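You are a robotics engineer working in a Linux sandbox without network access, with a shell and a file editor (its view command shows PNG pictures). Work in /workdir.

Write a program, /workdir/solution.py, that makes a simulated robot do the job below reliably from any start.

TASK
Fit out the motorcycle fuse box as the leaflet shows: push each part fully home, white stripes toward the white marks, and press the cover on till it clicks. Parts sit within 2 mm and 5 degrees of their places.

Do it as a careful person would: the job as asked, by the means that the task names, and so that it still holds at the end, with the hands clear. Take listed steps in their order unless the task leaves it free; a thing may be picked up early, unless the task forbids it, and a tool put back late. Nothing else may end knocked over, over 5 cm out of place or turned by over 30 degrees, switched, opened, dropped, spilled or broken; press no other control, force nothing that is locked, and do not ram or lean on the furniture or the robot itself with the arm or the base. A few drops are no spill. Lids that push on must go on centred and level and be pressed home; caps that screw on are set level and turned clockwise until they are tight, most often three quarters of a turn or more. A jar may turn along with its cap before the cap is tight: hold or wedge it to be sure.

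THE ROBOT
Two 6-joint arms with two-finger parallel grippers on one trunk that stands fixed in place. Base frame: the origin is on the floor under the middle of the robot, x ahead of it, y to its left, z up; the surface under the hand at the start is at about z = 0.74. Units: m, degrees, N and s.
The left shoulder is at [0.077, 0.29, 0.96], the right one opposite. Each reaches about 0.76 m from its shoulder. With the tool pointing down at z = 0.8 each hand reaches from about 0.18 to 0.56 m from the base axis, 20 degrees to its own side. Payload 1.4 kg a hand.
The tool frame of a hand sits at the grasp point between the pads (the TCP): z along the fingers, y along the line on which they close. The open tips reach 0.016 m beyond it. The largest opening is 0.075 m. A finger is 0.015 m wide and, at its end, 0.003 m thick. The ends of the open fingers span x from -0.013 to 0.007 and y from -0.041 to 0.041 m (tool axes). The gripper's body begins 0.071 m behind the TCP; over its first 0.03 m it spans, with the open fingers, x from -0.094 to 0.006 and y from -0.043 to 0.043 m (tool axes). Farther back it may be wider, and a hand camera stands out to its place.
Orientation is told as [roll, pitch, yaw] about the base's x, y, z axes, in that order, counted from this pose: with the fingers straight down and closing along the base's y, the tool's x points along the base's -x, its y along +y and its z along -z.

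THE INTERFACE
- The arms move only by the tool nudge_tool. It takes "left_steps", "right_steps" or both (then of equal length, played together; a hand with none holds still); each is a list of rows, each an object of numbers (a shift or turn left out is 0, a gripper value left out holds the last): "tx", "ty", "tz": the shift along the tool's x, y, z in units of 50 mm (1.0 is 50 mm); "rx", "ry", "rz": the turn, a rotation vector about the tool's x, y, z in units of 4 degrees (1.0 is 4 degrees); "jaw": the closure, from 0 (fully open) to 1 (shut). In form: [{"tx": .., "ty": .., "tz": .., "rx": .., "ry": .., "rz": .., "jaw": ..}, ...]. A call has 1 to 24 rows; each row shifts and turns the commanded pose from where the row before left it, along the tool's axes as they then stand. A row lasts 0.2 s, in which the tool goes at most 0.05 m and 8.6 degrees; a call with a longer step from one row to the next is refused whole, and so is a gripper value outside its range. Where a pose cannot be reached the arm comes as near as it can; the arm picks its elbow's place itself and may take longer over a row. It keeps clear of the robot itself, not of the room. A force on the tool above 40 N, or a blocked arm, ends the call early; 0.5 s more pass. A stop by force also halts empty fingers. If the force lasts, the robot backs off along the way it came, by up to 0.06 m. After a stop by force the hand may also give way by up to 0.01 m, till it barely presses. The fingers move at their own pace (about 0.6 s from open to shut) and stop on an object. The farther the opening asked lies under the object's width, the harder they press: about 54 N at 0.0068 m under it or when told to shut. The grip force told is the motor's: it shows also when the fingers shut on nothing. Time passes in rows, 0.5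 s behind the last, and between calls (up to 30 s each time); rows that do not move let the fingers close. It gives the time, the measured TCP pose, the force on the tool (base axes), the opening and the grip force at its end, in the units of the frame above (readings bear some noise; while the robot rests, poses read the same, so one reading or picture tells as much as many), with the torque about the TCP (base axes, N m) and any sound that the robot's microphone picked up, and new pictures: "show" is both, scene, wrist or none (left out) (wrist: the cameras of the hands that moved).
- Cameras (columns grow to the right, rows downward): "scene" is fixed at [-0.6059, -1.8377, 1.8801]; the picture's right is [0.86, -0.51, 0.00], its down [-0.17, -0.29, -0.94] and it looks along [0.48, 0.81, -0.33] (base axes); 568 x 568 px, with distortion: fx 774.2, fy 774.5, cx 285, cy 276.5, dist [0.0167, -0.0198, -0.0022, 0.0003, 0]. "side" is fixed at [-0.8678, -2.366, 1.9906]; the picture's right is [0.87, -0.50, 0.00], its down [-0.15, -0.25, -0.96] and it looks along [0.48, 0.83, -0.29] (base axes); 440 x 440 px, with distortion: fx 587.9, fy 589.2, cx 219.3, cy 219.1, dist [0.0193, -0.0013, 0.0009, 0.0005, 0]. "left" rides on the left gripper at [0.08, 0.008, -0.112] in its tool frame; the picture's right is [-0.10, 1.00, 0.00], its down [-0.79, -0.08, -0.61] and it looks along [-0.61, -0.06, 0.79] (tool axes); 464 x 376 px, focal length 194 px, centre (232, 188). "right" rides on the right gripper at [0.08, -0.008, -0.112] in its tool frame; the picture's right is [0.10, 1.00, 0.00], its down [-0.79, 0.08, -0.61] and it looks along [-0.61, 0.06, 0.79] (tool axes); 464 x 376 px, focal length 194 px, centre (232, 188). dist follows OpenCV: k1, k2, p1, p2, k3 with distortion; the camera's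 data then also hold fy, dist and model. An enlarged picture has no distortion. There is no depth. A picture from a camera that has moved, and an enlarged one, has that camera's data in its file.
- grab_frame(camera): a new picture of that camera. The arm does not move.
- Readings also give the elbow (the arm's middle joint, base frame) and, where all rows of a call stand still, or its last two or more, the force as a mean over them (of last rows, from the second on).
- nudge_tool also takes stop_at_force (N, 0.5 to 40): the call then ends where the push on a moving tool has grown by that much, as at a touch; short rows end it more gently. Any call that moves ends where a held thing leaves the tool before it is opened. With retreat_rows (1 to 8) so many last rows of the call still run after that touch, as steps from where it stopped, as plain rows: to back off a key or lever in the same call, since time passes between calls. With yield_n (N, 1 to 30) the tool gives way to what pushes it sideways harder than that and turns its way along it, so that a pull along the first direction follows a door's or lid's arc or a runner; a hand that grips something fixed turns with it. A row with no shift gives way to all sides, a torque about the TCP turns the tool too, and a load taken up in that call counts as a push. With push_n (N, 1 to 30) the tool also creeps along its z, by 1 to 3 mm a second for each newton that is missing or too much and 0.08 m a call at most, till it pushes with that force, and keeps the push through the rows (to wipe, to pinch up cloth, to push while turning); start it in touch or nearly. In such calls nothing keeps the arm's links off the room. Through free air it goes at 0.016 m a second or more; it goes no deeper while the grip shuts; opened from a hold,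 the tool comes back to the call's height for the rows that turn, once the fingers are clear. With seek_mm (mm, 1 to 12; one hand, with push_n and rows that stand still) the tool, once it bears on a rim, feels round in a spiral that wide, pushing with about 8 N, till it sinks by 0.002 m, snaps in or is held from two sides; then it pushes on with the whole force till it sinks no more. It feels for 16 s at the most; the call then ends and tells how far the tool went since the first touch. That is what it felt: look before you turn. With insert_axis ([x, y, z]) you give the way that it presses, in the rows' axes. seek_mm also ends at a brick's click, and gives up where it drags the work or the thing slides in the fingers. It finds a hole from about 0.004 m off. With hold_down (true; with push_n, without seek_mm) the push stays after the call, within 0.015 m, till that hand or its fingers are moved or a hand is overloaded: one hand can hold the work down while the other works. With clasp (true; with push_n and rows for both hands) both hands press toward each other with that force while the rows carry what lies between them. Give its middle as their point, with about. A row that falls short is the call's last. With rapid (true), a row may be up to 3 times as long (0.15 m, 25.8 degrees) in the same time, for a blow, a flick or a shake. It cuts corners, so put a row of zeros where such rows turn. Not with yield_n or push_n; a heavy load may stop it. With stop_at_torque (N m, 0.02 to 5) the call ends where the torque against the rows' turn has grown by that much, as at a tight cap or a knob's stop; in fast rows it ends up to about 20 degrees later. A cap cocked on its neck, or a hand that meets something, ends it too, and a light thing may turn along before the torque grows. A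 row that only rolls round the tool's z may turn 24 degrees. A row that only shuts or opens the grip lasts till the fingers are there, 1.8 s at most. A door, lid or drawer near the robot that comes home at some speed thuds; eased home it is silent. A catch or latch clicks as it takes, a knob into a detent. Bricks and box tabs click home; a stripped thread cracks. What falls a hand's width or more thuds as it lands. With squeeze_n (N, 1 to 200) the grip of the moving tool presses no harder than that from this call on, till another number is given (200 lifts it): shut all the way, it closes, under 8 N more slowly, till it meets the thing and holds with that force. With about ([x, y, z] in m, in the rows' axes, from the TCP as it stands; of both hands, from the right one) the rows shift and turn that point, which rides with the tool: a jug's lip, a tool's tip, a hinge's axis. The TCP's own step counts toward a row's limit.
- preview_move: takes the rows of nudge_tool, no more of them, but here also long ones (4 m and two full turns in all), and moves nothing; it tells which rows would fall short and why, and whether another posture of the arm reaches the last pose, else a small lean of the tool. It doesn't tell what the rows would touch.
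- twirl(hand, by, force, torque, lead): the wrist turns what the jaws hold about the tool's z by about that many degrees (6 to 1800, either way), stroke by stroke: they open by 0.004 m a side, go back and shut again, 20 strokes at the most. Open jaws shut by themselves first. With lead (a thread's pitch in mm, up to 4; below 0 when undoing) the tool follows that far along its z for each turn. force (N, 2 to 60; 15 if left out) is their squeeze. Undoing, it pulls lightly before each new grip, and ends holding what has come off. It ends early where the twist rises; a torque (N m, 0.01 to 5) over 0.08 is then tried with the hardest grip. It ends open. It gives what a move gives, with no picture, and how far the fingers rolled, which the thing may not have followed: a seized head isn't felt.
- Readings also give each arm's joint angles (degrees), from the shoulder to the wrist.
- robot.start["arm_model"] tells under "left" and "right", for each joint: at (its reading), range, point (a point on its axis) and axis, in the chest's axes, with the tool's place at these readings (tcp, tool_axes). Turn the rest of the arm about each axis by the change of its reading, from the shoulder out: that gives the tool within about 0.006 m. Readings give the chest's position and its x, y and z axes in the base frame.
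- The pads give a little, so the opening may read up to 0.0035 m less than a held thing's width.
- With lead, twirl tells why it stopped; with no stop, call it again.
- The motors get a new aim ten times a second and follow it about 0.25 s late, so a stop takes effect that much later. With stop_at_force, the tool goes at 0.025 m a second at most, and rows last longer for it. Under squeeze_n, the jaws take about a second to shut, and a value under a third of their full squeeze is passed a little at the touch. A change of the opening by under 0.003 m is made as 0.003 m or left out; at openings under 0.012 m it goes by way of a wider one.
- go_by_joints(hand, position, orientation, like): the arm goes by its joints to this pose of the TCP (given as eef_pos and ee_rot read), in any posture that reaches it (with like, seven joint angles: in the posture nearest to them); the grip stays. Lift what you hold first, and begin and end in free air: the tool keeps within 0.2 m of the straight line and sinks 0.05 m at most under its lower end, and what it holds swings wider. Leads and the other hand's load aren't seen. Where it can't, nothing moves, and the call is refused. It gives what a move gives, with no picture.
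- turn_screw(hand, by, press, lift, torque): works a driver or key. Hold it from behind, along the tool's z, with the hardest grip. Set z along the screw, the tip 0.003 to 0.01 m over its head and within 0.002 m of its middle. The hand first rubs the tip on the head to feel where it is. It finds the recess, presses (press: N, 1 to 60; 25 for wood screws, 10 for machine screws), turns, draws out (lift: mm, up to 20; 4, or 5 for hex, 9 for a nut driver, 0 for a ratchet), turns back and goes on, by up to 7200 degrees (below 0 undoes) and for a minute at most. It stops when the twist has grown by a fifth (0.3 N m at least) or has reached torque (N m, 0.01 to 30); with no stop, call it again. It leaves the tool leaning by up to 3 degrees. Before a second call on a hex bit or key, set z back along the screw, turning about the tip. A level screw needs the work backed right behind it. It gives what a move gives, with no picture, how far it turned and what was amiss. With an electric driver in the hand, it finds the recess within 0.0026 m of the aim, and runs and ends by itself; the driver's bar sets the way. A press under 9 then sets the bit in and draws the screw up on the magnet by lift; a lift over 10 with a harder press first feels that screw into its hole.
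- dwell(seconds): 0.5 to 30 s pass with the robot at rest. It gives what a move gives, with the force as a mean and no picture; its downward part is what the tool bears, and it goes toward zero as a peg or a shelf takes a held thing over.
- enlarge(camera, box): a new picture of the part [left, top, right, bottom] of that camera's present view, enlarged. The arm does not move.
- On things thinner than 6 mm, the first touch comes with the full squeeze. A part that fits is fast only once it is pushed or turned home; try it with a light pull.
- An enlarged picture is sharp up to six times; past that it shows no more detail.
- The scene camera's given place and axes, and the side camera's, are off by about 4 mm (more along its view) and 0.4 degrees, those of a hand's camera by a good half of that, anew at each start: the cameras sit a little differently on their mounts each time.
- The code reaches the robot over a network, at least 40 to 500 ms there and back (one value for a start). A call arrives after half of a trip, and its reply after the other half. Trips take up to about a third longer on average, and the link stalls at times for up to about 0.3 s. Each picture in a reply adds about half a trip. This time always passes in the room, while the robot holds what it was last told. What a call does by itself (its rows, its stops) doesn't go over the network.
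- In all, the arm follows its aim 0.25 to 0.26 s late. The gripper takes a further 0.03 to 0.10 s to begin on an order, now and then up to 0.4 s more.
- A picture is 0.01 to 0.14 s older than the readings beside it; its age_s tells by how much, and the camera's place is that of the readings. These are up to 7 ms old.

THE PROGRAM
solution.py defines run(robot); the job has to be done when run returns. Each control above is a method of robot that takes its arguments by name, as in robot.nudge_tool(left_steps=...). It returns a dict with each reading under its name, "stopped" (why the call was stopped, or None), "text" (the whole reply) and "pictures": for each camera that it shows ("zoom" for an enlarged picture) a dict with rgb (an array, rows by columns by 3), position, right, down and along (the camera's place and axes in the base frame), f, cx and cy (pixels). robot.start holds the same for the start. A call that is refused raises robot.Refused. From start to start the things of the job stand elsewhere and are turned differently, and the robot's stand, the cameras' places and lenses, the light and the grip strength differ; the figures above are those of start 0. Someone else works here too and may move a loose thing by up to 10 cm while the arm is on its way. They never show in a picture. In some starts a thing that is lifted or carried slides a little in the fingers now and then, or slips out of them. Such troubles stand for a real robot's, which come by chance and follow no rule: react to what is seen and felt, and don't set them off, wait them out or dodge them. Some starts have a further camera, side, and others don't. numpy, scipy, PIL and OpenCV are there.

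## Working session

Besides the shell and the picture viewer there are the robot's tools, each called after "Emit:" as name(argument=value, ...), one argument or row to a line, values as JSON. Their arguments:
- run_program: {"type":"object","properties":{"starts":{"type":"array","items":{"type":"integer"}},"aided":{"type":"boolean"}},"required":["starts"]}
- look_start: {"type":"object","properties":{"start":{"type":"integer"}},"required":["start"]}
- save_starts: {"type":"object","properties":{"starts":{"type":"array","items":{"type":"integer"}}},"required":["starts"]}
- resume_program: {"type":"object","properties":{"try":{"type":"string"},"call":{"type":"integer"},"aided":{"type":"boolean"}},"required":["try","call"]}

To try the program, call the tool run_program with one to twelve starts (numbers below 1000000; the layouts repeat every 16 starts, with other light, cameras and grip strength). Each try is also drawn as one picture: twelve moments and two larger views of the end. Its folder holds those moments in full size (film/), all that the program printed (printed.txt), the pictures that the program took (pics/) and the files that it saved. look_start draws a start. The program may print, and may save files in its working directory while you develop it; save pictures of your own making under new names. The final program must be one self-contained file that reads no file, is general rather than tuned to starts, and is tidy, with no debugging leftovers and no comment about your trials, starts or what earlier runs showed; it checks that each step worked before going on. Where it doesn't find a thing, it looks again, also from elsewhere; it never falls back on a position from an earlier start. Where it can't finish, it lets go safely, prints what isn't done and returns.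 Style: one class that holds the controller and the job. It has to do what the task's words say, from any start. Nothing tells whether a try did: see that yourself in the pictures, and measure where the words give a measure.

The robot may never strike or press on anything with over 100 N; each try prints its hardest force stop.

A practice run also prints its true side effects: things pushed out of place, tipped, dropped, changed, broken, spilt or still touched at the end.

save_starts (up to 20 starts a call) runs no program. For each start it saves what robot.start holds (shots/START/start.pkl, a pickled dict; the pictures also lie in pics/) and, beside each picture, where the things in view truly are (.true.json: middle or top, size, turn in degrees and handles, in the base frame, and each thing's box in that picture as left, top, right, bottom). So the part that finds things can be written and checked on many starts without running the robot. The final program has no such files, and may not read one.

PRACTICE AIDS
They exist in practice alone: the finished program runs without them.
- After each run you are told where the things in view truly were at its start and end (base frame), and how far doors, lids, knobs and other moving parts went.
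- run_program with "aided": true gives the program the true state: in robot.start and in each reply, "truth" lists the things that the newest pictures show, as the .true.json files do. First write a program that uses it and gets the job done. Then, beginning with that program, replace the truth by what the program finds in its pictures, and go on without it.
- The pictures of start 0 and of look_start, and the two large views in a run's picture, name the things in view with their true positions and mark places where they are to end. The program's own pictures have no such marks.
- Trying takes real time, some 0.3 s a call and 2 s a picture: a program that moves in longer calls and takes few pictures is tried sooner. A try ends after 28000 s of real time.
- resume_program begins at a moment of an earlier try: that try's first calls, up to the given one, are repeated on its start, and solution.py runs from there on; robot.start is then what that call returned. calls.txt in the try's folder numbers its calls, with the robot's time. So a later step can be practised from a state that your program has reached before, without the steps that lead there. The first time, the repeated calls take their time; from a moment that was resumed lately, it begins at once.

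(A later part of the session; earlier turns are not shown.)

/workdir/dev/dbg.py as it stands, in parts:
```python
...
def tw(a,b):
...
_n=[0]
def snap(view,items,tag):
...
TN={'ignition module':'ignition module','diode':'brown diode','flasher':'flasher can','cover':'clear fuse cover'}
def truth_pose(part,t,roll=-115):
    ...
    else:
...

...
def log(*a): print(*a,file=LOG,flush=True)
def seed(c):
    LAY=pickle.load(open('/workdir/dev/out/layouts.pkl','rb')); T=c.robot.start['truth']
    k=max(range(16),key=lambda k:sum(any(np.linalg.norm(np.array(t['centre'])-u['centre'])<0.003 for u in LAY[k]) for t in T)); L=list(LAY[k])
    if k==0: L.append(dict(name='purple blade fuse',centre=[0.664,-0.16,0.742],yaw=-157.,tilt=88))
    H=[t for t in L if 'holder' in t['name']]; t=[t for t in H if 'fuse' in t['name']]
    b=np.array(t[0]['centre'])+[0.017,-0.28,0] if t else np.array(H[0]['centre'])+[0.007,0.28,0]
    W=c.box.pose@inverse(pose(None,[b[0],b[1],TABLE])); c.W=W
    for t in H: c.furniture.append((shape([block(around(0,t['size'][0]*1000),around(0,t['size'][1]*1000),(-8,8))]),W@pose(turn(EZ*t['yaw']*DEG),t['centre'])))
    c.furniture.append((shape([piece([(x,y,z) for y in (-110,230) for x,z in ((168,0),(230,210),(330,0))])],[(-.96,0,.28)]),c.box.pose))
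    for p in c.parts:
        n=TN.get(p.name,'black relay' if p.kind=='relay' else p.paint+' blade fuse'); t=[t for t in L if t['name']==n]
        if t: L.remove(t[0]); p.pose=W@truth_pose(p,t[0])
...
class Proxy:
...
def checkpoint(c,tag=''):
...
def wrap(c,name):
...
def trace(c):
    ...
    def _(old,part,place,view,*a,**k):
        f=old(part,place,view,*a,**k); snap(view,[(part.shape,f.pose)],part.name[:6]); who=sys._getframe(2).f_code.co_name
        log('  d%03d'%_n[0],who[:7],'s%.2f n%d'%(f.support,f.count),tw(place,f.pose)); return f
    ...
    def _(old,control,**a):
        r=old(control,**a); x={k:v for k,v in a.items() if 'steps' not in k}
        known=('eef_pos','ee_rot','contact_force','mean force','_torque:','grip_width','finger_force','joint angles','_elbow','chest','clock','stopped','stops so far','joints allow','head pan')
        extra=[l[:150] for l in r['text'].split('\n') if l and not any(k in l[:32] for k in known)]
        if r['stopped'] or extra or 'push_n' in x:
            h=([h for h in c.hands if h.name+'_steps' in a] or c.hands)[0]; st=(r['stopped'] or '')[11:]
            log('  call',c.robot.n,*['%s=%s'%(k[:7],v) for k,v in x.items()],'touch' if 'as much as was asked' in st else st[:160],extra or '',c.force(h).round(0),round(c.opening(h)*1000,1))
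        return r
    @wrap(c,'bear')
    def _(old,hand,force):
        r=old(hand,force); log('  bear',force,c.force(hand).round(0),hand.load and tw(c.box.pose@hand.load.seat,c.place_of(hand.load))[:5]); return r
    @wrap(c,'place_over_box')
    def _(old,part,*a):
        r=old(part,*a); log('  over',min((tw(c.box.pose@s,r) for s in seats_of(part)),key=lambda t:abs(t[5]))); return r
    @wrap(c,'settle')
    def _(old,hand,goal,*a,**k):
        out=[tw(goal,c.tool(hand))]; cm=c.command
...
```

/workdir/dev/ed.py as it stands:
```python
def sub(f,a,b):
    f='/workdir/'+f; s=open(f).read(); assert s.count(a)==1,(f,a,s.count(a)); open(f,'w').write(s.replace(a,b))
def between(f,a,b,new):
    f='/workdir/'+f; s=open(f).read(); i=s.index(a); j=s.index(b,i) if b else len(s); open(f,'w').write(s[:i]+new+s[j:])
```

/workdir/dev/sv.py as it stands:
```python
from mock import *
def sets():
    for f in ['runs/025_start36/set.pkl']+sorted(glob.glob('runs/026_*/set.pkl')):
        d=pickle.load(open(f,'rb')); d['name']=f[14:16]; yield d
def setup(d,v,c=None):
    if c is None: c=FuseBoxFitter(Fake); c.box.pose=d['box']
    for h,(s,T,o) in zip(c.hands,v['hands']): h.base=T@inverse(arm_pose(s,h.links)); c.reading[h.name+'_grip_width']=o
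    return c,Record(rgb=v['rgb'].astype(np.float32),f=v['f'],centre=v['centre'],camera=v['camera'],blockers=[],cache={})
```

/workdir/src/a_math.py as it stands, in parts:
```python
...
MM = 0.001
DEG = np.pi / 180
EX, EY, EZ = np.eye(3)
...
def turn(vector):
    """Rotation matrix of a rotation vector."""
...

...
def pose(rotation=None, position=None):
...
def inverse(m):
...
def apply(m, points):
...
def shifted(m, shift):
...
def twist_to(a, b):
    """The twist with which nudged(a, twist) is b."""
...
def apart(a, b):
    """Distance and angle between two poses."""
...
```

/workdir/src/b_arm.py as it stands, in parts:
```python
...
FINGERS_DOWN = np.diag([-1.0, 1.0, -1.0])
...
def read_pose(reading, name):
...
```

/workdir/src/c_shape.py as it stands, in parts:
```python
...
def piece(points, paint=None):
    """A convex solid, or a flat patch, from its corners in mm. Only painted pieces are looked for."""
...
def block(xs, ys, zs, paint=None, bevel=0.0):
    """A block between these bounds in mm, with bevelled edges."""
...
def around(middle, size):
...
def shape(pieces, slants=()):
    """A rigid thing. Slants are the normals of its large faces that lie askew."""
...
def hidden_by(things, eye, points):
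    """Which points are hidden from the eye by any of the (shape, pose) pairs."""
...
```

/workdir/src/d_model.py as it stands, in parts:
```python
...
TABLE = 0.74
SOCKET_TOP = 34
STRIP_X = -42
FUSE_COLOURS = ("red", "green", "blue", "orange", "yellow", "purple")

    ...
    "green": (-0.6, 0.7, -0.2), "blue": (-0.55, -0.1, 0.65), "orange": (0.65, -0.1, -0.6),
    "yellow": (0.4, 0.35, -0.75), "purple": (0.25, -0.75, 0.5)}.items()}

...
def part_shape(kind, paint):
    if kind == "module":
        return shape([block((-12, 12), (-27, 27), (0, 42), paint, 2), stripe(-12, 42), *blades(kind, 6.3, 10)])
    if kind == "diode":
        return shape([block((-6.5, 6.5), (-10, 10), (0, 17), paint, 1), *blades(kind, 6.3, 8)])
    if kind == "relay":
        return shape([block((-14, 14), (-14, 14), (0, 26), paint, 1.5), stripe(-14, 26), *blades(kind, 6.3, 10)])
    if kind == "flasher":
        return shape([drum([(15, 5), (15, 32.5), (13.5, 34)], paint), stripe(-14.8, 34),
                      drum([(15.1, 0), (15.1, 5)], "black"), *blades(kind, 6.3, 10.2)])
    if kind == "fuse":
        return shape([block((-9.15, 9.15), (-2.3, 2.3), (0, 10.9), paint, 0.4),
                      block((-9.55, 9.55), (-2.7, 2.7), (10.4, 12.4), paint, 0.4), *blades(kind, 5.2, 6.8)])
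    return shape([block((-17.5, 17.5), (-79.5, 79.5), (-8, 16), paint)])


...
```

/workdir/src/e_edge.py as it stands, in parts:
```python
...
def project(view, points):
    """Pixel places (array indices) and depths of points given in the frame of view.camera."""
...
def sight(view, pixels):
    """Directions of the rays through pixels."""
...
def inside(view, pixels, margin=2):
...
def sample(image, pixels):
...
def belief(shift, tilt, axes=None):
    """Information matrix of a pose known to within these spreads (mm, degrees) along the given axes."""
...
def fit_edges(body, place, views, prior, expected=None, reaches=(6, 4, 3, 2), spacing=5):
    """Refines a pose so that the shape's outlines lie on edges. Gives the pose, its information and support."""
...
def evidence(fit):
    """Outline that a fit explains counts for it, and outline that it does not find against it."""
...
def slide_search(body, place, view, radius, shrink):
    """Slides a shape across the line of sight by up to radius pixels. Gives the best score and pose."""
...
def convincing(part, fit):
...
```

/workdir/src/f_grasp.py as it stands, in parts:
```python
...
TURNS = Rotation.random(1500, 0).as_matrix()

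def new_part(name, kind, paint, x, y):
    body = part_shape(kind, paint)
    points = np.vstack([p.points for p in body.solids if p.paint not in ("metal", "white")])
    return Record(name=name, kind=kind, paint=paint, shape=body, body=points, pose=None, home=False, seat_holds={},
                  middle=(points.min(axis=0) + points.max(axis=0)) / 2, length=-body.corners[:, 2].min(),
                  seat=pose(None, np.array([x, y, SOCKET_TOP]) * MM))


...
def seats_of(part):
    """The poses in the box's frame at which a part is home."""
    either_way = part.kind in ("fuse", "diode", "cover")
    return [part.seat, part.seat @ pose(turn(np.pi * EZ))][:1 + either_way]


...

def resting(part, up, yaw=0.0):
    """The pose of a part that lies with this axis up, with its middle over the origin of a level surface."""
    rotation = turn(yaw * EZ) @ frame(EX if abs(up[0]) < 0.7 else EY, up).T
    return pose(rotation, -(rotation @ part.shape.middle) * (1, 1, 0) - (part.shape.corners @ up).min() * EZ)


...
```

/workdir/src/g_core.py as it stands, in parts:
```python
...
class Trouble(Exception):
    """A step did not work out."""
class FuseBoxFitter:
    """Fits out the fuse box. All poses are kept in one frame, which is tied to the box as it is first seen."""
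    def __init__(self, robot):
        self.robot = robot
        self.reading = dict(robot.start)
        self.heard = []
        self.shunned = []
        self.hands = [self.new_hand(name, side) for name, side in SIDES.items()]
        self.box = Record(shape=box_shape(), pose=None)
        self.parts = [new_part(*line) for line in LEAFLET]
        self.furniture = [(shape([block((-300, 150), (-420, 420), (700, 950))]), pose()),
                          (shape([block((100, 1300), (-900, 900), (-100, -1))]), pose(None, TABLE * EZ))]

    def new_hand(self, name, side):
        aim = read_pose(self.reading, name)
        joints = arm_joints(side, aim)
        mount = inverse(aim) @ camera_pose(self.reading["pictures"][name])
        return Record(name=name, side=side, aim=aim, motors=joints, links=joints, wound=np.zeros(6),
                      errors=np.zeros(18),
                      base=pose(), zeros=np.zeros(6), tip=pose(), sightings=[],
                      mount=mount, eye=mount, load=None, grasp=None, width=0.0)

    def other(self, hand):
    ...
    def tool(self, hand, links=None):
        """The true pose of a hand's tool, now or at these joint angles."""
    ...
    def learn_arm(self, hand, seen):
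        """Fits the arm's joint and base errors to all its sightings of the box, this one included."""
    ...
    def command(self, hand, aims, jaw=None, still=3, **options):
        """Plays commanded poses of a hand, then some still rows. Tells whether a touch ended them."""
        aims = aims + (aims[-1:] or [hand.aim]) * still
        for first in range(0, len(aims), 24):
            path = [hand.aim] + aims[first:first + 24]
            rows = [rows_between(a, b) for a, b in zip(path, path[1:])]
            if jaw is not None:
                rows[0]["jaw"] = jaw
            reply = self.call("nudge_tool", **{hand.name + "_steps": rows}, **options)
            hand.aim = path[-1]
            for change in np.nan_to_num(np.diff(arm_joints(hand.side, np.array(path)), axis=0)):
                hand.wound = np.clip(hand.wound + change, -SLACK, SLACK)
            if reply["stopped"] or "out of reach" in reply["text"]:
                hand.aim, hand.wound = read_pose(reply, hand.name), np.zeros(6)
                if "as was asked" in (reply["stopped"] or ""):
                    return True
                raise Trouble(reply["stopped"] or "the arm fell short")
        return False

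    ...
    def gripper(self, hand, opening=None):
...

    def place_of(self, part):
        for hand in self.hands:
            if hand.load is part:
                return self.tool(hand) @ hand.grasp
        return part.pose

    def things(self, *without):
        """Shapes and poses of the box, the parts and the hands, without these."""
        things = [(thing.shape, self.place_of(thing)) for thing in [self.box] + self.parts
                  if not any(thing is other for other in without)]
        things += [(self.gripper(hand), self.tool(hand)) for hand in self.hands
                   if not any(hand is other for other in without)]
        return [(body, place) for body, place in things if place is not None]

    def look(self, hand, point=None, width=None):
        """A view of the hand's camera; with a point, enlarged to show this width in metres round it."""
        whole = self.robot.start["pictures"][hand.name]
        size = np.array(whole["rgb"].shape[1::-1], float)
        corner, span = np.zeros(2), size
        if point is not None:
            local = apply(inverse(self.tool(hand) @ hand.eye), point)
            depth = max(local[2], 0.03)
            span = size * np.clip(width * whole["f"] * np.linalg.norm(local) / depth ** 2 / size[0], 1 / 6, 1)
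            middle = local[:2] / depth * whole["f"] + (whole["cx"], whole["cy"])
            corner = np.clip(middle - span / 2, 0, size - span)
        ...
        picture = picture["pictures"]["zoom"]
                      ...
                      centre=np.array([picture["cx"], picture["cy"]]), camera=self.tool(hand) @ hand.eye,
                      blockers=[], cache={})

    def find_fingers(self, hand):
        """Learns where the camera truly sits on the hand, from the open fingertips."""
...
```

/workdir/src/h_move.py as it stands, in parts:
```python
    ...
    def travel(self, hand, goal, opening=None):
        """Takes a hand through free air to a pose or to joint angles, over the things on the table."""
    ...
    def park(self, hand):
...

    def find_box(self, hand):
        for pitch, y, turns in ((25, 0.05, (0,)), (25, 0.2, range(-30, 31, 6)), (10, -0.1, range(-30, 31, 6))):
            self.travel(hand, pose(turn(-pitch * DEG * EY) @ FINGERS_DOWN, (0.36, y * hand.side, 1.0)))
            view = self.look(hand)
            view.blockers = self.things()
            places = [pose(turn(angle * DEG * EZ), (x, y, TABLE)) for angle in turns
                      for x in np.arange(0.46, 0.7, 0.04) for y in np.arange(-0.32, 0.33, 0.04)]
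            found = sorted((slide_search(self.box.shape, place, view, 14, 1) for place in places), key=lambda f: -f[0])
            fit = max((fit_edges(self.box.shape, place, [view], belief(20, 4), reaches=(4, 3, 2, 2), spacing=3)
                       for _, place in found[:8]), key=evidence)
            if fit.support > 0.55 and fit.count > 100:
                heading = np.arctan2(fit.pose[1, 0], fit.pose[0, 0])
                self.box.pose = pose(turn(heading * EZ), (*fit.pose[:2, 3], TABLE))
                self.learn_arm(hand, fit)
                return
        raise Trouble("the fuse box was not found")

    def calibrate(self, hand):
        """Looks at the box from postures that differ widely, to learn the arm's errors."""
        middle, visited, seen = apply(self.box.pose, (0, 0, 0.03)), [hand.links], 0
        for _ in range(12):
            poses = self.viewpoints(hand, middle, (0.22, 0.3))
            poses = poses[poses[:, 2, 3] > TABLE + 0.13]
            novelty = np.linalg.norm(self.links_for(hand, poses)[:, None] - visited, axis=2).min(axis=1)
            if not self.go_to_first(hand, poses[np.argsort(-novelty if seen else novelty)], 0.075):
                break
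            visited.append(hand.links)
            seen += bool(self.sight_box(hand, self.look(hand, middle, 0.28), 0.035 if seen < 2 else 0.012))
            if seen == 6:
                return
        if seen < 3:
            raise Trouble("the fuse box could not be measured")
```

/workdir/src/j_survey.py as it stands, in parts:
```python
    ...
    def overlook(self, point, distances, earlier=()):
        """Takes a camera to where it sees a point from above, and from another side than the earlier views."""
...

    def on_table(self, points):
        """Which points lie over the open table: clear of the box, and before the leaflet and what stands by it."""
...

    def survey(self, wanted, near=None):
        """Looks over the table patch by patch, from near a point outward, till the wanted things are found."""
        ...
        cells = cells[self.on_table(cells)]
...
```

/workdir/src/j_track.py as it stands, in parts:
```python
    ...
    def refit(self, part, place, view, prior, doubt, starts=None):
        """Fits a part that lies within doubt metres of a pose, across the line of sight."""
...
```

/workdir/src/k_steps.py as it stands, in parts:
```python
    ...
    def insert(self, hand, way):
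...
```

```bash
cd /workdir; cat > src/e_paint.py <<'E'


# ---------------------------------------------------------------- telling paints apart

GREY = np.array([0.917, 0.974, 1.12])
# Each paint's colour as a multiple of the table's.
COLOURS = {"table": (1, 1, 1), "grey": GREY, "red": (1.21, 0.43, 0.45), "green": (0.51, 1.17, 0.79),
           "blue": (0.45, 0.78, 1.5), "orange": (1.47, 1.05, 0.65), "yellow": (1.55, 1.46, 0.69),
           "purple": (0.93, 0.62, 1.37), "brown": (0.78, 0.61, 0.56)}
# The paints without colour differ by their brightness, as a multiple of the table's.
GREYS = {"black": (0, 0.68), "slate": (0.58, 0.98), "clear": (0.8, 1.3), "can": (0, 9)}


def tones(ratios):
    """Two measures of hue and a weak one of brightness."""
    logs = np.log(ratios)
    return np.stack([logs[..., 0] - logs[..., 1], logs[..., 2] - logs[..., 1], 0.25 * logs.mean(axis=-1)], axis=-1)


def swatches():
    """The tones that each paint may take in shade and under glare, and the paint of each."""
    shades = {"table": (0.35, 0.5, 0.7, 1, 1.3), "grey": np.geomspace(0.15, 2.2, 10)}
    found = [(paint, np.array(colour) * shade + GREY * glare) for paint, colour in COLOURS.items()
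             for shade in shades.get(paint, (0.6, 0.8, 1.1))
             for glare in ((0,) if paint in shades else (0, 0.15) if paint == "brown" else (0, 0.15, 0.4, 0.8))]
    return tones(np.array([colour for _, colour in found])).astype(np.float32), np.array([paint for paint, _ in found])


SWATCH_TONES, SWATCH_PAINTS = swatches()


def painted(view, paint):
    """Which pixels of the picture, halved in size, show this paint."""
    if "paints" not in view.cache:
        small = cv2.GaussianBlur(cv2.resize(view.rgb, None, fx=0.5, fy=0.5, interpolation=cv2.INTER_AREA), (0, 0), 0.5)
        ratios = (small + 6) / (view.table + 6)
        bare = np.linalg.norm(tones(ratios)[..., :2], axis=-1) < 0.06
        if bare.mean() > 0.05:
            ratios = ratios / np.median(ratios[bare], axis=0)
        nearness = 2 * tones(ratios) @ SWATCH_TONES.T - (SWATCH_TONES ** 2).sum(axis=1)
        view.cache["paints"] = SWATCH_PAINTS[nearness.argmax(axis=-1)], ratios.mean(axis=-1)
    paints, brightness = view.cache["paints"]
    if paint in GREYS:
        return (paints == "grey") & (brightness > GREYS[paint][0]) & (brightness < GREYS[paint][1])
    return paints == paint


def silhouettes(view, things):
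    """Which pixels of the picture, halved in size, are covered by these (shape, pose) pairs."""
    mask = np.zeros(np.array(view.rgb.shape[:2]) // 2, np.uint8)
    for body, place in things:
        for solid in body.solids:
            pixels, depths = project(view, apply(place, solid.points))
            if depths.min() > 0.01:
                cv2.fillConvexPoly(mask, cv2.convexHull(np.round(pixels / 2).clip(-9999, 9999).astype(np.int32)), 1)
    return mask > 0


def at_height(view, pixels, height):
    """Where the rays through pixels come down to a height."""
    rays, eye = sight(view, pixels), view.camera[:3, 3]
    return eye + rays * ((height - eye[2]) / np.minimum(rays[..., 2:], -0.05))
E
python3 - <<'E'
import sys; sys.path.insert(0,'dev')
from ed import *
sub('src/d_model.py','''"purple": (0.25, -0.75, 0.5)}.items()}''','''"purple": (0.25, -0.75, 0.5), "slate": (-0.7, -0.3, 0.4),
    "clear": [(-1.3, 0, 1.4), (0.3, 0.33, 0.37)], "paper": [(-1, 0, 1.2), (0.4, 0.4, 0.4)]}.items()}''')
sub('src/d_model.py','''    return shape([block((-17.5, 17.5), (-79.5, 79.5), (-8, 16), paint)])
''','''    if kind == "cover":
        return shape([block((-17.5, 17.5), (-79.5, 79.5), (-8, 16), paint)])
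    length, width = {"fuse holder": (160, 130), "relay holder": (140, 170)}[kind]
    return shape([block(around(0, length), around(0, width), (0, 16), paint)])


def leaflet_shape():
    """The board, with the middle of its lower edge at the origin, and its stand."""
    return shape([piece([(x + behind, y, z) for x, z in ((0, 2), (134, 265)) for y in (-210, 210) for behind in (0, 3)], "paper"),
                  piece([(x, y, z) for x, z in ((8, 0), (134, 250), (193, 0)) for y in (-170, 170)])], [(-0.89, 0, 0.45)])
''')
sub('src/f_grasp.py','def new_part(name, kind, paint, x, y):','def new_part(name, kind, paint, x=0, y=0):')
sub('src/g_core.py','''        self.furniture = [''','''        self.holders = [new_part(kind, kind, "slate") for kind in ("relay holder", "fuse holder")]
        self.leaflet = Record(shape=leaflet_shape(), pose=None)
        self.furniture = [''')
sub('src/g_core.py','for thing in [self.box] + self.parts\n','for thing in [self.box, self.leaflet] + self.holders + self.parts\n')
sub('src/g_core.py','blockers=[], cache={})','table=hand.table, blockers=[], cache={})')
sub('src/g_core.py','mount=mount, eye=mount,','mount=mount, eye=mount, table=None,')
sub('src/j_survey.py','''    def survey(''','''    def leads(self, view, thing):
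        """Places where a view shows the thing's paint, in a patch wide enough, that no known thing explains."""
        known = [self.leaflet] + self.holders + self.parts
        if thing.paint not in GREYS:
            known = [self.leaflet] + [part for part in self.parts if part.paint == thing.paint]
        covers = [(other.shape, other.pose) for other in known if other.pose is not None and other is not thing]
        covers += [(self.gripper(hand), self.tool(hand)) for hand in self.hands]
        covers += [(self.box.shape, self.box.pose)] * (thing.paint in GREYS)
        shown = painted(view, thing.paint) & ~silhouettes(view, covers)
        xs, ys = np.arange(0.2, 0.86, 1.5 * MM), np.arange(-0.62, 0.62, 1.5 * MM)
        height = TABLE + 0.7 * np.ptp(thing.body, axis=0).min()
        ground = np.stack(np.broadcast_arrays(xs[:, None], ys, height), axis=-1)
        pixels, depths = project(view, ground)
        shown = sample(shown.astype(np.float32), pixels / 2 - 0.25) * (inside(view, pixels) & (depths > 0.05) & (depths < 0.5))
        window = int(np.clip(0.7 * np.sort(np.ptp(thing.body, axis=0))[1], 0, 0.06) / (1.5 * MM))
        core = cv2.blur(shown, (window, window)) > (0.72 if thing.paint in GREYS else 0.5)
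        count, labels = cv2.connectedComponents(core.astype(np.uint8))
        patches = sorted((ground[labels == k] for k in range(1, count)), key=len, reverse=True)
        most = 3 * np.prod(np.sort(np.ptp(thing.body, axis=0))[1:]) / (1.5 * MM) ** 2
        points = [patch.mean(axis=0) for patch in patches if len(patch) < most]
        return [point for point in points if self.on_table(point, thing.paint not in GREYS)]

    def survey(''')
between('src/j_survey.py','    def on_table(','    def leads(','''    def on_table(self, points, box_too=False):
        """Which points lie over the working part of the table, before the leaflet."""
        x, y = np.moveaxis(apply(inverse(self.box.pose), points)[..., :2], -1, 0)
        behind, aside = np.moveaxis(apply(inverse(self.leaflet.pose), points)[..., :2], -1, 0)
        return ((points[..., 0] > 0.22) & (np.abs(y) < 0.55) & (x < 0.24) & ((behind < 0) | (np.abs(aside) > 0.21))
                & (box_too | (np.abs(x) > 0.085) | (np.abs(y) > 0.105)))

''')
E
cat > dev/t33.py <<'E'
from sv import *
ims=[]
for d in sets():
    c,_=setup(d,d['views'][0]); V=d['views'][:14]
    tab={}
    # leaflet from all views
    views=[setup(d,v,c)[1] for v in V]
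    for v,w in zip(V,views): setup(d,v,c); w.blockers=c.things()
    H=[c.box.pose@pose(turn(EZ*a*DEG),(x,y,0)) for a in (-8,0,8) for x in np.arange(0.12,0.22,0.03) for y in np.arange(0.1,0.24,0.03)]
    f=max((fit_edges(c.leaflet.shape,M,views,belief((20,20,1),(.3,.3,5)),reaches=(24,16,8,4,3),spacing=10) for M in H),key=evidence); c.leaflet.pose=f.pose
    print(d['name'],'leaflet',tw(c.box.pose,f.pose)[[0,1,5]] if 0 else (twist_to(c.box.pose,f.pose)*[1e3,1e3,1e3,57,57,57]).round(),round(f.support,2),int(f.count))
    for p,M in zip(c.parts,d['poses']): p.pose=M
    for h in c.holders:
        for M in d['holders']:
            if (M[1,3]>c.box.pose[1,3])==('fuse' in h.kind): h.pose=M@pose(turn(EZ*np.pi/2),(0,0,-0.008))
    out={}
    for v in V:
        _,w=setup(d,v,c); col=w.rgb[::4,::4].reshape(-1,3); r=np.log(col[:,0]/(col[:,2]+1)+1e-3); w.table=np.median(col[(r>0.11)&(r<0.33)],axis=0)
        for t in c.holders+c.parts:
            for p in c.leads(w,t):
                e=np.linalg.norm(p[:2]-apply(t.pose,t.middle)[:2]) if t.pose is not None else -1
                out.setdefault(t.name[:7],[]).append(int(e*1000) if e<0.6*t.shape.radius+0.01 else tuple((p[:2]*100).round().astype(int).tolist()))
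    print('   ',out,'MISSING',[t.name for t in c.holders+c.parts if not any(type(x)==int for x in out.get(t.name[:7],[]))])
E
OMP_NUM_THREADS=1 python3 dev/t33.py
```

```text
36 leaflet [197.  77.  -0.  -0.  -0.   2.] 0.63 327
    {'start r': [4, (85, -39)], 'fan rel': [2, (85, -39)], 'cover': [(43, -23), 27, (43, -22), (83, -46), (79, 22), 52, (47, -11), (82, 27), (79, 21), (47, -10), (47, -10), (47, -10), (47, -11), (47, -11), (83, 24)], 'fuse ho': [50, 3, 39, 34], 'red fus': [3, 4], 'green f': [6, (86, -40), 0, 2, 2, 1, 1, 1], 'orange ': [3, 8, 0, 2, 2, 0, 1, 1], 'diode': [5, 8], 'yellow ': [8, 11, 0, 3, 3, 1, 2, 2], 'purple ': [(69, 6), 4, 4, 0, 3, 3, 2, 2, 2], 'relay h': [28], 'ignitio': [13, 10], 'lights ': [(85, -39), 11], 'blue fu': [(72, -26), 2], 'flasher': [5, 6, (84, 25), (83, 25), (83, 24), (83, 25), (83, 25)]} MISSING []
33 leaflet [171. 111.   0.  -1.   0.   1.] 0.65 111
    {'flasher': [2, (76, -10), (77, -38), (53, 21)], 'red fus': [4, 1, 8, 14], 'blue fu': [1, (61, -30), 2, 8, 7], 'orange ': [1, 9, 5, 5, 6], 'yellow ': [0, 3], 'cover': [39, 4, (78, -37), (78, -38), 6], 'fuse ho': [10], 'green f': [6, 7], 'relay h': [16, 47, 8, 56, 62], 'ignitio': [15], 'start r': [4], 'lights ': [13, 4, 2], 'diode': [5], 'fan rel': [3, 5], 'purple ': [4, 3]} MISSING []
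34 leaflet [165. 190.   1.   0.  -0.  -6.] 0.59 139
    {'fuse ho': [23, 14, 7, 41], 'diode': [4, 7, 3, 7, 12], 'green f': [1, 2, 1], 'blue fu': [1, 6, 3, 12, (70, -30)], 'yellow ': [2, 6, 11], 'purple ': [0, 4, 10, 5, 3], 'cover': [2, 46, 1], 'relay h': [18, 54, 63, 57, 58], 'ignitio': [1, 9, 9], 'lights ': [0, 4, (80, -50), 2, 1], 'orange ': [5, 3, 5], 'start r': [2, 0, (80, -50), 5], 'flasher': [2, (81, -50), (81, -9), (81, -9)], 'red fus': [3, 4, 5], 'fan rel': [0, (80, -50), 2]} MISSING []
40 leaflet [180. 110.  -3.   0.   0.  -1.] 0.7 132
    {'fan rel': [3, 3], 'red fus': [0, 4, 3, 2], 'blue fu': [0, 4, 3, (44, -22)], 'orange ': [0, 7, 3, 2], 'yellow ': [0, 3, 2], 'purple ': [1, 3, 4], 'cover': [0, (42, -8), 25, 27, (80, -38), 7, (82, -45), 2], 'relay h': [12, 66, 61, 68, 37, 60, 62], 'ignitio': [8, 3, 6], 'start r': [1, 14, 2, 0], 'lights ': [2, 18], 'fuse ho': [2, 50, 1, 6], 'diode': [10, 3, 3], 'flasher': [2, 3, (82, -47), (80, -38), (82, -35), (76, 26)], 'green f': [3, 2]} MISSING []
42 leaflet [202. 115.  -0.  -0.   0.   1.] 0.69 94
    {'start r': [4, (78, -36), (78, -30), 3, (77, -36), (77, -31), 2], 'flasher': [1, (77, -61), 2, 4, 2], 'cover': [5, (75, -35), 45, (75, -30), 1, 51, (26, -25)], 'relay h': [19, 29, 35], 'lights ': [5, (78, -36), (78, -30), (77, -36), (77, -31)], 'fan rel': [2, (78, -36), (78, -30), 9, 2, (77, -36), (77, -31), 3], 'fuse ho': [8, 25, 58], 'diode': [5], 'green f': [1, 1, 3, 4], 'orange ': [3], 'yellow ': [2, 4, 4], 'purple ': [3], 'red fus': [1, 3, 2], 'blue fu': [1, (32, -52), (33, -56), 4, 8, 2], 'ignitio': [4, 3]} MISSING []
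45 leaflet [132. 203.  -1.  -0.  -0.   2.] 0.88 78
    {'diode': [2, 4, 5], 'start r': [4, (79, -27), 2, 0], 'lights ': [6, (79, -27), 1, 7, 1], 'red fus': [1, 6, 4], 'green f': [1, 5, 4, 6], 'blue fu': [2, 6, (62, -45), (67, -44)], 'orange ': [1, 4, 13], 'yellow ': [11, 6, 5], 'purple ': [3, 3, 4, 3], 'fuse ho': [1, 18, 31], 'flasher': [1], 'relay h': [5, 25, 44, 30], 'fan rel': [(79, -27), 5, 2], 'cover': [(78, -34), 8, 22, 16, (78, -33)], 'ignitio': [1, 1]} MISSING []
47 leaflet [167. 167.  -1.   0.   0.  -8.] 0.89 98
    {'fuse ho': [17, 34, 38, 25, 28], 'start r': [3, (83, -31), 3], 'red fus': [2, 4, 5, 7], 'blue fu': [-1000, -1000], 'orange ': [1, 3], 'yellow ': [-1000, -1000, -1000, -1000], 'purple ': [(39, 10), (39, 10), (38, 10), (38, 10)], 'cover': [7, (78, 33), 0, (82, -39)], 'relay h': [9, 66, 47, 62, 64, 53, 58], 'ignitio': [7, 12, 3, 2], 'lights ': [(83, -31), 16, 3, 4], 'fan rel': [(82, -31), 5, 3], 'flasher': [(83, -32), (80, -6), 1, 4, 4], 'diode': [3, 7, 4], 'green f': [2, 7]} MISSING ['purple fuse']
```

```bash
cd /workdir; python3 - <<'E'
import sys; sys.path.insert(0,'dev')
from ed import *
sub('src/g_core.py','''                hand.aim, hand.wound = read_pose(reply, hand.name), np.zeros(6)
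                if "as was asked" in (reply["stopped"] or ""):
                    return True
''','''                hand.aim = read_pose(reply, hand.name)
                if "as was asked" in (reply["stopped"] or ""):
                    return True
                hand.wound = np.zeros(6)
''')
sub('src/g_core.py','table=hand.table, blockers=[], cache={})','''table=hand.table, blockers=[], cache={},
                      hands=[(self.gripper(own), self.tool(own)) for own in self.hands])''')
sub('src/f_grasp.py','''def resting(''','''def resting_axes(part):
    """The axes of a part that can point up while it lies at rest."""
    if part.kind == "flasher":
        return [turn(a * DEG * EZ) @ EX for a in range(0, 360, 30)] + [-EZ]
    if part.kind in ("relay", "module"):
        return [EX, -EX, EY, -EY, -EZ]
    return {"fuse": [EY, -EY], "diode": [EX, -EX, EY, -EY, -EZ]}.get(part.kind, [EZ])


def alike(part, a, b):
    """Whether a part at these two poses is turned about the same way, as far as one can tell."""
    flips = [pose(), pose(turn(np.pi * EZ))][:1 + (part.kind not in KEYED)]
    return min(apart(a @ flip, b)[1] for flip in flips) < 25 * DEG


def resting(''')
sub('src/f_grasp.py','''    either_way = part.kind in ("fuse", "diode", "cover")
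    return [part.seat, part.seat @ pose(turn(np.pi * EZ))][:1 + either_way]''','''    return [part.seat, part.seat @ pose(turn(np.pi * EZ))][:1 + (part.kind not in KEYED)]''')
sub('src/f_grasp.py','pose=None, home=False, seat_holds={},','pose=None, last_seen=None,\n                  home=False, seat_holds={},')
sub('src/d_model.py','FUSE_COLOURS =','KEYED = ("module", "relay", "flasher")\nFUSE_COLOURS =')
between('src/h_move.py','    def find_box(','    def calibrate(','''    def find_box(self, hand):
        """Finds the box in a wide view, and learns what colour the table has for this camera."""
        for pitch, y, turns in ((25, 0.05, (0,)), (25, 0.2, range(-30, 31, 6)), (10, -0.1, range(-30, 31, 6))):
            self.travel(hand, pose(turn(-pitch * DEG * EY) @ FINGERS_DOWN, (0.36, y * hand.side, 1.0)))
            view = self.look(hand)
            view.blockers = view.hands
            near = np.array(list(itertools.product(np.arange(0.3, 0.46, 0.01), np.arange(-0.3, 0.3, 0.01), [TABLE])))
            pixels = project(view, near)[0]
            hand.table = np.median(sample(view.rgb, pixels[None, inside(view, pixels)])[0], axis=0)
            places = [pose(turn(angle * DEG * EZ), (x, y, TABLE)) for angle in turns
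                      for x in np.arange(0.46, 0.7, 0.04) for y in np.arange(-0.32, 0.33, 0.04)]
            found = sorted((slide_search(self.box.shape, place, view, 14, 1) for place in places), key=lambda f: -f[0])
            fit = max((fit_edges(self.box.shape, place, [view], belief(20, 4), reaches=(4, 3, 2, 2), spacing=3)
                       for _, place in found[:8]), key=evidence)
            if fit.support > 0.55 and fit.count > 100:
                if self.box.pose is None:
                    heading = np.arctan2(fit.pose[1, 0], fit.pose[0, 0])
                    self.box.pose = pose(turn(heading * EZ), (*fit.pose[:2, 3], TABLE))
                self.learn_arm(hand, fit)
                return
        raise Trouble("the fuse box was not found")

    def find_leaflet(self, hand):
        """Finds the leaflet's board behind the box, to keep clear of it."""
        views = []
        for y in (0.15, 0.0, 0.3):
            self.travel(hand, pose(turn(-42 * DEG * EY) @ FINGERS_DOWN, (0.42, self.box.pose[1, 3] + y, 1.02)))
            views.append(self.look(hand))
            views[-1].blockers = self.things()
            places = [self.box.pose @ pose(turn(angle * DEG * EZ), (x, y, 0)) for angle in range(-12, 13, 4)
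                      for x in np.arange(0.11, 0.28, 0.02) for y in np.arange(-0.1, 0.32, 0.03)]
            found = sorted((slide_search(self.leaflet.shape, place, views[-1], 8, 2) for place in places),
                           key=lambda f: -f[0])
            fit = max((fit_edges(self.leaflet.shape, place, views, belief((15, 15, 2), (0.5, 0.5, 3)),
                                 pose(place[:3, :3], (*place[:2, 3], TABLE))) for _, place in found[:12]), key=evidence)
            if fit.support > 0.55 and fit.count > 60:
                break
        self.leaflet.pose = fit.pose

''')
between('src/j_survey.py','    def leads(',None,'''    def loose(self):
        """The things that lie about on the table, the large ones first."""
        things = [thing for thing in self.holders + self.parts if not thing.home and not self.holder_of(thing)]
        return sorted(things, key=lambda thing: (thing.kind == "flasher", -thing.shape.radius))

    def forget(self, thing):
        if self.place_of(thing) is not None:
            thing.last_seen = np.r_[apply(self.place_of(thing), thing.middle)[:2], TABLE]
        thing.pose = None

    def leads(self, view, thing):
        """Places where a view shows the thing's paint, in a patch wide enough, that no known thing explains."""
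        grey = thing.paint in GREYS
        known = [other for other in self.holders + self.parts if grey or other.paint == thing.paint]
        known = [other for other in known + [self.leaflet] + [self.box] * grey if other is not thing]
        covers = [(other.shape, other.pose) for other in known if other.pose is not None]
        shown = painted(view, thing.paint) & ~silhouettes(view, covers + view.hands + self.furniture[2:])
        sizes, step = np.sort(np.ptp(thing.body, axis=0)), 1.5 * MM
        ground = np.stack(np.broadcast_arrays(np.arange(0.2, 0.86, step)[:, None], np.arange(-0.68, 0.62, step),
                                              TABLE + 0.7 * sizes[0]), axis=-1)
        pixels, depths = project(view, ground)
        shown = sample(shown.astype(np.float32), pixels / 2 - 0.25) * (inside(view, pixels) & (abs(depths - 0.28) < 0.23))
        window = int(min(0.7 * sizes[1], 0.06) / step)
        count, labels = cv2.connectedComponents(np.uint8(cv2.blur(shown, (window, window)) > (0.72 if grey else 0.5)))
        patches = sorted((ground[labels == k] for k in range(1, count)), key=len, reverse=True)
        points = [patch.mean(axis=0) for patch in patches if len(patch) < 3 * sizes[1] * sizes[2] / step ** 2]
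        return [point for point in points if self.on_table(point, not grey)]

    def guesses(self, thing, view, point, at_rest):
        """Poses in which a thing would show at a point: lying on what is there, or else turned any way."""
        pixel, levels = project(view, point)[0], [0]
        for under, level in [(self.box, 22), (self.box, SOCKET_TOP)] + [(holder, 16) for holder in self.holders]:
            if under.pose is not None and under is not thing:
                local = apply(inverse(under.pose), at_height(view, pixel, TABLE + (level + 10) * MM))
                levels += [level] * bool((np.abs(local[:2]) < under.shape.corners[:, :2].max(axis=0)).all())
        if at_rest:
            yaws = np.arange(0, 360, 30 if thing.kind == "flasher" else 15) * DEG
            rests = [(resting(thing, up, yaw), level) for up in resting_axes(thing) for yaw in yaws for level in levels]
            rests += [(pose(turn(yaw * EZ)), level) for yaw in yaws for level in levels[1:]]
        else:
            rests = [(pose(rotation, -(thing.shape.corners @ rotation[2]).min() * EZ), levels[-1] / 2)
                     for rotation in TURNS[:900]]
        middles = [apply(rest, thing.middle) for rest, _ in rests]
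        return [shifted(rest, at_height(view, pixel, TABLE + level * MM + middle[2]) - middle)
                for (rest, level), middle in zip(rests, middles)]

    def search(self, thing, view, point):
        """Unlike fits of a thing that shows near a point, the best first."""
        points = [lead for lead in self.leads(view, thing) if np.linalg.norm(lead - point) < 0.6 * thing.shape.radius + 0.012]
        point, fits = (points or [point])[0], []
        reach = (0.25 * thing.shape.radius + 7 * MM) * view.f / np.linalg.norm(point - view.camera[:3, 3])
        for at_rest in (True, False):
            prior = belief((8, 8, 3), (15, 15, 15) if thing.kind == "flasher" else (3, 3, 10)) if at_rest else belief(10, 15)
            found = sorted((slide_search(thing.shape, place, view, reach, 4)
                            for place in self.guesses(thing, view, point, at_rest)), key=lambda f: -f[0])
            fits += [fit_edges(thing.shape, place, [view], prior, reaches=(12, 8, 6, 4, 3, 2, 2), spacing=4)
                     for _, place in found[:12 if at_rest else 24]]
            fits.sort(key=evidence, reverse=True)
            if fits[0].support > (0.55 if thing.kind == "flasher" else 0.72) or not points or thing.paint in ("slate", "clear"):
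                break
        return [fit for k, fit in enumerate(fits) if not any(alike(thing, fit.pose, other.pose) for other in fits[:k])]

    def examine(self, thing, point):
        """Looks at a thing from near by, and from other sides till it is plain how it lies. Tells if it was there."""
        views, rivals, large = [], [], thing.shape.radius > 0.05
        for _ in range(3):
            hand = self.overlook(point, (0.27, 0.33) if large else (0.19, 0.24), views)
            if not hand:
                break
            view = self.look(hand, point, 0.4 if large and not views else 2 * thing.shape.radius + 0.07)
            view.blockers = self.things(thing)
            views.append(view)
            if rivals:
                fits = [(total, self.refit(thing, fit.pose, view, belief(2, 3), 5 * MM)) for total, fit in rivals[:4]]
            else:
                fits = [(0, fit) for fit in self.search(thing, view, point)]
            fits = sorted(((total + evidence(fit), fit) for total, fit in fits), key=lambda f: -f[0])
            total, best = fits[0]
            if convincing(thing, best) and shows_paint(view, thing, best.pose):
                rivals, point = fits, apply(best.pose, thing.middle)
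                if len(fits) == 1 or total - fits[1][0] > 4 + 0.03 * best.count:
                    break
            elif not rivals and not any(np.linalg.norm(lead - point) < 0.06 for lead in self.leads(view, thing)):
                break
        if rivals:
            thing.pose = rivals[0][1].pose
        return bool(rivals)

    def review(self, view, refuted):
        """Checks the loose things that a wide view should show, and follows up its leads to missing ones."""
        for thing in self.loose():
            if thing.pose is not None:
                view.blockers = self.things(thing, *self.hands) + view.hands
                middle = apply(thing.pose, thing.middle)
                pixel, depth = project(view, middle)
                if 0 < depth < 0.4 and inside(view, pixel, 12) and not hidden_by(view.blockers, view.camera[:3, 3], middle[None])[0]:
                    fit = self.refit(thing, thing.pose, view, belief(2, 2), 6 * MM)
                    if fit.support < 0.4 and not self.examine(thing, middle):
                        self.forget(thing)
        for thing in self.loose():
            for point in self.leads(view, thing)[:3] if thing.pose is None else ():
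                if not any(kind == thing.kind + thing.paint and np.linalg.norm(point - place) < 0.02 for kind, place in refuted):
                    if self.examine(thing, point):
                        break
                    refuted.append((thing.kind + thing.paint, point))

    def survey(self, near, wanted=None):
        """Looks over the table patch by patch, from a point outward, till one thing or all of them are found."""
        cells = np.array(list(itertools.product(np.arange(0.25, 0.84, 0.025), np.arange(-0.6, 0.55, 0.025), [TABLE + 5 * MM])))
        cells = cells[self.on_table(cells)]
        distances, refuted, views = np.linalg.norm(cells[:, None] - cells, axis=2), [], []
        unseen = 1 / (1 + (np.linalg.norm(cells - near, axis=1) / (0.06 if wanted else 0.3)) ** 2)
        point = near
        for _ in range(24):
            unseen[np.linalg.norm(cells - point, axis=1) < 0.04] = 0
            hand = self.overlook(point, (0.27, 0.33), self.glances[-2:] if wanted and wanted.pose is None else ())
            if hand:
                view = self.look(hand, point, 0.38)
                pixels, depths = project(view, cells)
                hidden = hidden_by(self.things(), view.camera[:3, 3], cells)
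                unseen[inside(view, pixels, 16) & (depths < 0.45) & ~hidden] = 0
                self.glances.append(Record(camera=view.camera))
                self.review(view, refuted)
            if not unseen.any() or all(thing.pose is not None for thing in ([wanted] if wanted else self.loose())):
                return
            point = cells[(np.exp(-(distances / 0.1) ** 2) @ unseen * (unseen > 0)).argmax()]
''')
sub('src/j_survey.py','refuted, views = np.linalg.norm(cells[:, None] - cells, axis=2), [], []','refuted = np.linalg.norm(cells[:, None] - cells, axis=2), []')
sub('src/g_core.py','        self.shunned = []\n','        self.shunned = []\n        self.glances = []\n')
sub('src/g_core.py','''    def place_of(self, part):
        for hand in self.hands:
            if hand.load is part:
                return self.tool(hand) @ hand.grasp
        return part.pose
''','''    def holder_of(self, part):
        return next((hand for hand in self.hands if hand.load is part), None)

    def place_of(self, part):
        hand = self.holder_of(part)
        return self.tool(hand) @ hand.grasp if hand else part.pose
''')
s=open('src/e_paint.py').read()
s=s.replace('''def at_height(''','''def shows_paint(view, thing, place):
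    """Whether a thing at this pose would cover pixels of its own paint."""
    painted_solids = Record(solids=[solid for solid in thing.shape.solids if solid.paint == thing.paint])
    mask = silhouettes(view, [(painted_solids, place)]) & ~silhouettes(view, view.hands)
    return painted(view, "grey" if thing.paint in GREYS else thing.paint)[mask].sum() > 0.4 * mask.sum()


def at_height(''')
open('src/e_paint.py','w').write(s)
open('src/m_job.py','w').write('''
    # ------------------------------------------------------------ the job

    def get_ready(self):
        """Measures the robot's own errors and finds everything on the table."""
        for hand in self.hands:
            self.park(hand)
            self.find_fingers(hand)
        for hand in self.hands:
            self.find_box(hand)
            self.calibrate(hand)
            if self.leaflet.pose is None:
                self.find_leaflet(hand)
                self.furniture.append((shape([block((222, 500), (-700, -220), (0, 230))]), self.box.pose))
            self.park(hand)
        self.survey(self.box.pose[:3, 3] - 0.15 * EX)
''')
s=open('dev/dbg.py').read()
s=s.replace('''def seed(c):''','''def seed(c,only=False):''').replace('''    for t in H: c.furniture.append(''','''    if only:
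        out=[]
        for p in c.parts:
            n=TN.get(p.name,'black relay' if p.kind=='relay' else p.paint+' blade fuse'); t=[t for t in L if t['name']==n]
            if p.pose is None: out.append(p.name+' MISSING'); continue
            if not t: continue
            e=min((tw(W@truth_pose(p,u)@f,p.pose) for u in t for f in [pose(),pose(turn(np.pi*EZ))][:1+(p.kind not in KEYED)]),key=np.linalg.norm)
            if np.linalg.norm(e[:3])>5 or np.linalg.norm(e[3:])>8: out.append('%s %s'%(p.name,e))
        return out,[h.pose is not None for h in c.holders]
    for t in H: c.furniture.append(''')
s=s.replace('''    @wrap(c,'bear')''','''    @wrap(c,'search')
    def _(old,part,view,point):
        t=time.time(); f=old(part,view,point); snap(view,[(part.shape,f[0].pose)],'find '+part.name[:6]); log('  d%03d find'%_n[0],part.name,(point*1000).round()[:2],*['s%.2f e%d'%(x.support,evidence(x)) for x in f[:3]],'n%d'%f[0].count,'up',f[0].pose[2,:3].round(1),'z%.0f'%(1000*(apply(f[0].pose,part.shape.corners)[:,2].min()-TABLE)),shows_paint(view,part,f[0].pose),'%.0fs'%(time.time()-t)); return f
    @wrap(c,'bear')''')
s=s.replace('''f=old(part,place,view,*a,**k); snap(view,[(part.shape,f.pose)],part.name[:6]); who=sys._getframe(2).f_code.co_name''','''f=old(part,place,view,*a,**k); who=sys._getframe(2).f_code.co_name
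        if who=='review' and f.support>0.45: return f
        snap(view,[(part.shape,f.pose)],part.name[:6])''')
s='import sys\n'+s
open('dev/dbg.py','w').write(s)
E
cat > dev/e18.py <<'E'
def run(robot):
    c=FuseBoxFitter(Proxy(robot)); trace(c); t=time.time()
    c.get_ready(); checkpoint(c,'ready')
    print(seed(c,True),'leaflet',tw(c.box.pose,c.leaflet.pose),len(c.glances),'%.0fs'%(time.time()-t))
E
./mk dev/dbg.py dev/e18.py
```

```text
(no output)
```

Emit:
run_program(
  starts=[49,52],
  aided=true,
)

```text
start 49: the program ran to its end; ended at 295 s after 189 calls; force stops 0; side effects: none; picture: runs/028_start49/film.png
truly, at the start (base frame, m): red blade fuse middle [0.494, 0.194, 0.742], turned -45.0 degrees; green blade fuse middle [0.436, 0.206, 0.742], turned 146.0 degrees; blue blade fuse middle [0.435, 0.034, 0.742], turned -157.0 degrees; orange blade fuse middle [0.393, 0.008, 0.742], turned -108.0 degrees; yellow blade fuse middle [0.326, 0.086, 0.742], turned -91.0 degrees; purple blade fuse middle [0.588, 0.494, 0.742], turned -82.0 degrees; black relay middle [0.686, -0.206, 0.754], turned 66.0 degrees; black relay middle [0.689, 0.013, 0.754], turned -58.0 degrees; black relay middle [0.376, -0.327, 0.754], turned -136.0 degrees; flasher can middle [0.32, 0.161, 0.755], turned -173.0 degrees; ignition module middle [0.59, -0.25, 0.772], turned -90.0 degrees; brown diode middle [0.38, 0.358, 0.746], turned -161.0 degrees; clear fuse cover middle [0.356, -0.097, 0.752], turned -126.0 degrees; fuse holder middle [0.535, 0.31, 0.748], turned -90.0 degrees; relay holder middle [0.545, -0.25, 0.748], turned -90.0 degrees
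truly, at the end (base frame, m): red blade fuse middle [0.494, 0.194, 0.742], turned -45.0 degrees; green blade fuse middle [0.436, 0.206, 0.742], turned 146.0 degrees; blue blade fuse middle [0.435, 0.034, 0.742], turned -157.0 degrees; orange blade fuse middle [0.393, 0.008, 0.742], turned -108.0 degrees; yellow blade fuse middle [0.326, 0.086, 0.742], turned -91.0 degrees; purple blade fuse middle [0.588, 0.494, 0.742], turned -82.0 degrees; black relay middle [0.686, -0.206, 0.754], turned 66.0 degrees; black relay middle [0.689, 0.013, 0.754], turned -58.0 degrees; black relay middle [0.376, -0.327, 0.754], turned -136.0 degrees; flasher can middle [0.32, 0.161, 0.755], turned -173.0 degrees; ignition module middle [0.59, -0.25, 0.772], turned -90.0 degrees; brown diode middle [0.38, 0.358, 0.746], turned -161.0 degrees; clear fuse cover middle [0.356, -0.097, 0.752], turned -126.0 degrees; leaflet middle [0.831, 0.135, 0.873], turned -88.0 degrees; relay holder middle [0.545, -0.25, 0.748], turned -90.0 degrees; fuse holder middle [0.535, 0.31, 0.748], turned -90.0 degrees
([], [True, True]) leaflet [181.1 106.3 0.6 0.4 -0.1 2.8] 10 225s

start 52: the program ran to its end; ended at 272 s after 163 calls; force stops 0; side effects: none; picture: runs/028_start52/film.png
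truly, at the start (base frame, m): red blade fuse middle [0.37, 0.115, 0.742], turned 129.0 degrees; green blade fuse middle [0.472, -0.02, 0.742], turned -48.0 degrees; orange blade fuse middle [0.383, 0.0, 0.742], turned -147.0 degrees; yellow blade fuse middle [0.532, 0.103, 0.742], turned 157.0 degrees; purple blade fuse middle [0.708, 0.065, 0.742], turned 69.0 degrees; black relay middle [0.425, -0.303, 0.754], turned 0.0 degrees; black relay middle [0.573, -0.207, 0.756], turned -90.0 degrees; black relay middle [0.464, -0.368, 0.754], turned 149.0 degrees; flasher can middle [0.706, 0.151, 0.755], turned -179.0 degrees; ignition module middle [0.674, -0.249, 0.759], turned -27.0 degrees; brown diode middle [0.456, 0.329, 0.746], turned 162.0 degrees; clear fuse cover middle [0.438, -0.148, 0.752], turned 68.0 degrees; fuse holder middle [0.585, 0.21, 0.748], turned -90.0 degrees; relay holder middle [0.595, -0.35, 0.748], turned -90.0 degrees
truly, at the end (base frame, m): red blade fuse middle [0.37, 0.115, 0.742], turned 129.0 degrees; green blade fuse middle [0.472, -0.02, 0.742], turned -48.0 degrees; orange blade fuse middle [0.383, 0.0, 0.742], turned -147.0 degrees; yellow blade fuse middle [0.532, 0.103, 0.742], turned 157.0 degrees; purple blade fuse middle [0.708, 0.065, 0.742], turned 69.0 degrees; black relay middle [0.425, -0.303, 0.754], turned 0.0 degrees; black relay middle [0.573, -0.207, 0.756], turned -90.0 degrees; black relay middle [0.481, -0.449, 0.754], turned 152.0 degrees; flasher can middle [0.706, 0.151, 0.755], turned -179.0 degrees; ignition module middle [0.674, -0.249, 0.759], turned -27.0 degrees; brown diode middle [0.456, 0.329, 0.746], turned 162.0 degrees; clear fuse cover middle [0.438, -0.148, 0.752], turned 68.0 degrees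; relay holder middle [0.595, -0.35, 0.748], turned -90.0 degrees; parts box middle [0.91, -0.43, 0.79], turned -80.0 degrees; spray can middle [0.93, -0.57, 0.853], turned -100.0 degrees; fuse holder middle [0.585, 0.21, 0.748], turned -90.0 degrees
(['ignition module [-2.4 -6.1 -10.5 -28.8 13.9 0.1]', 'start relay [-7.2 13.3 -1.5 2.7 5.8 -132]', 'lights relay [-4.1 -2.8 -1.1 -0.2 0.6 -1.4]', 'fan relay [16.9 -81.8 -0.5 -0.6 0.2 3.1]'], [True, True]) leaflet [185.1 159.2 -1.5 0 0 1.9] 9 203s
```

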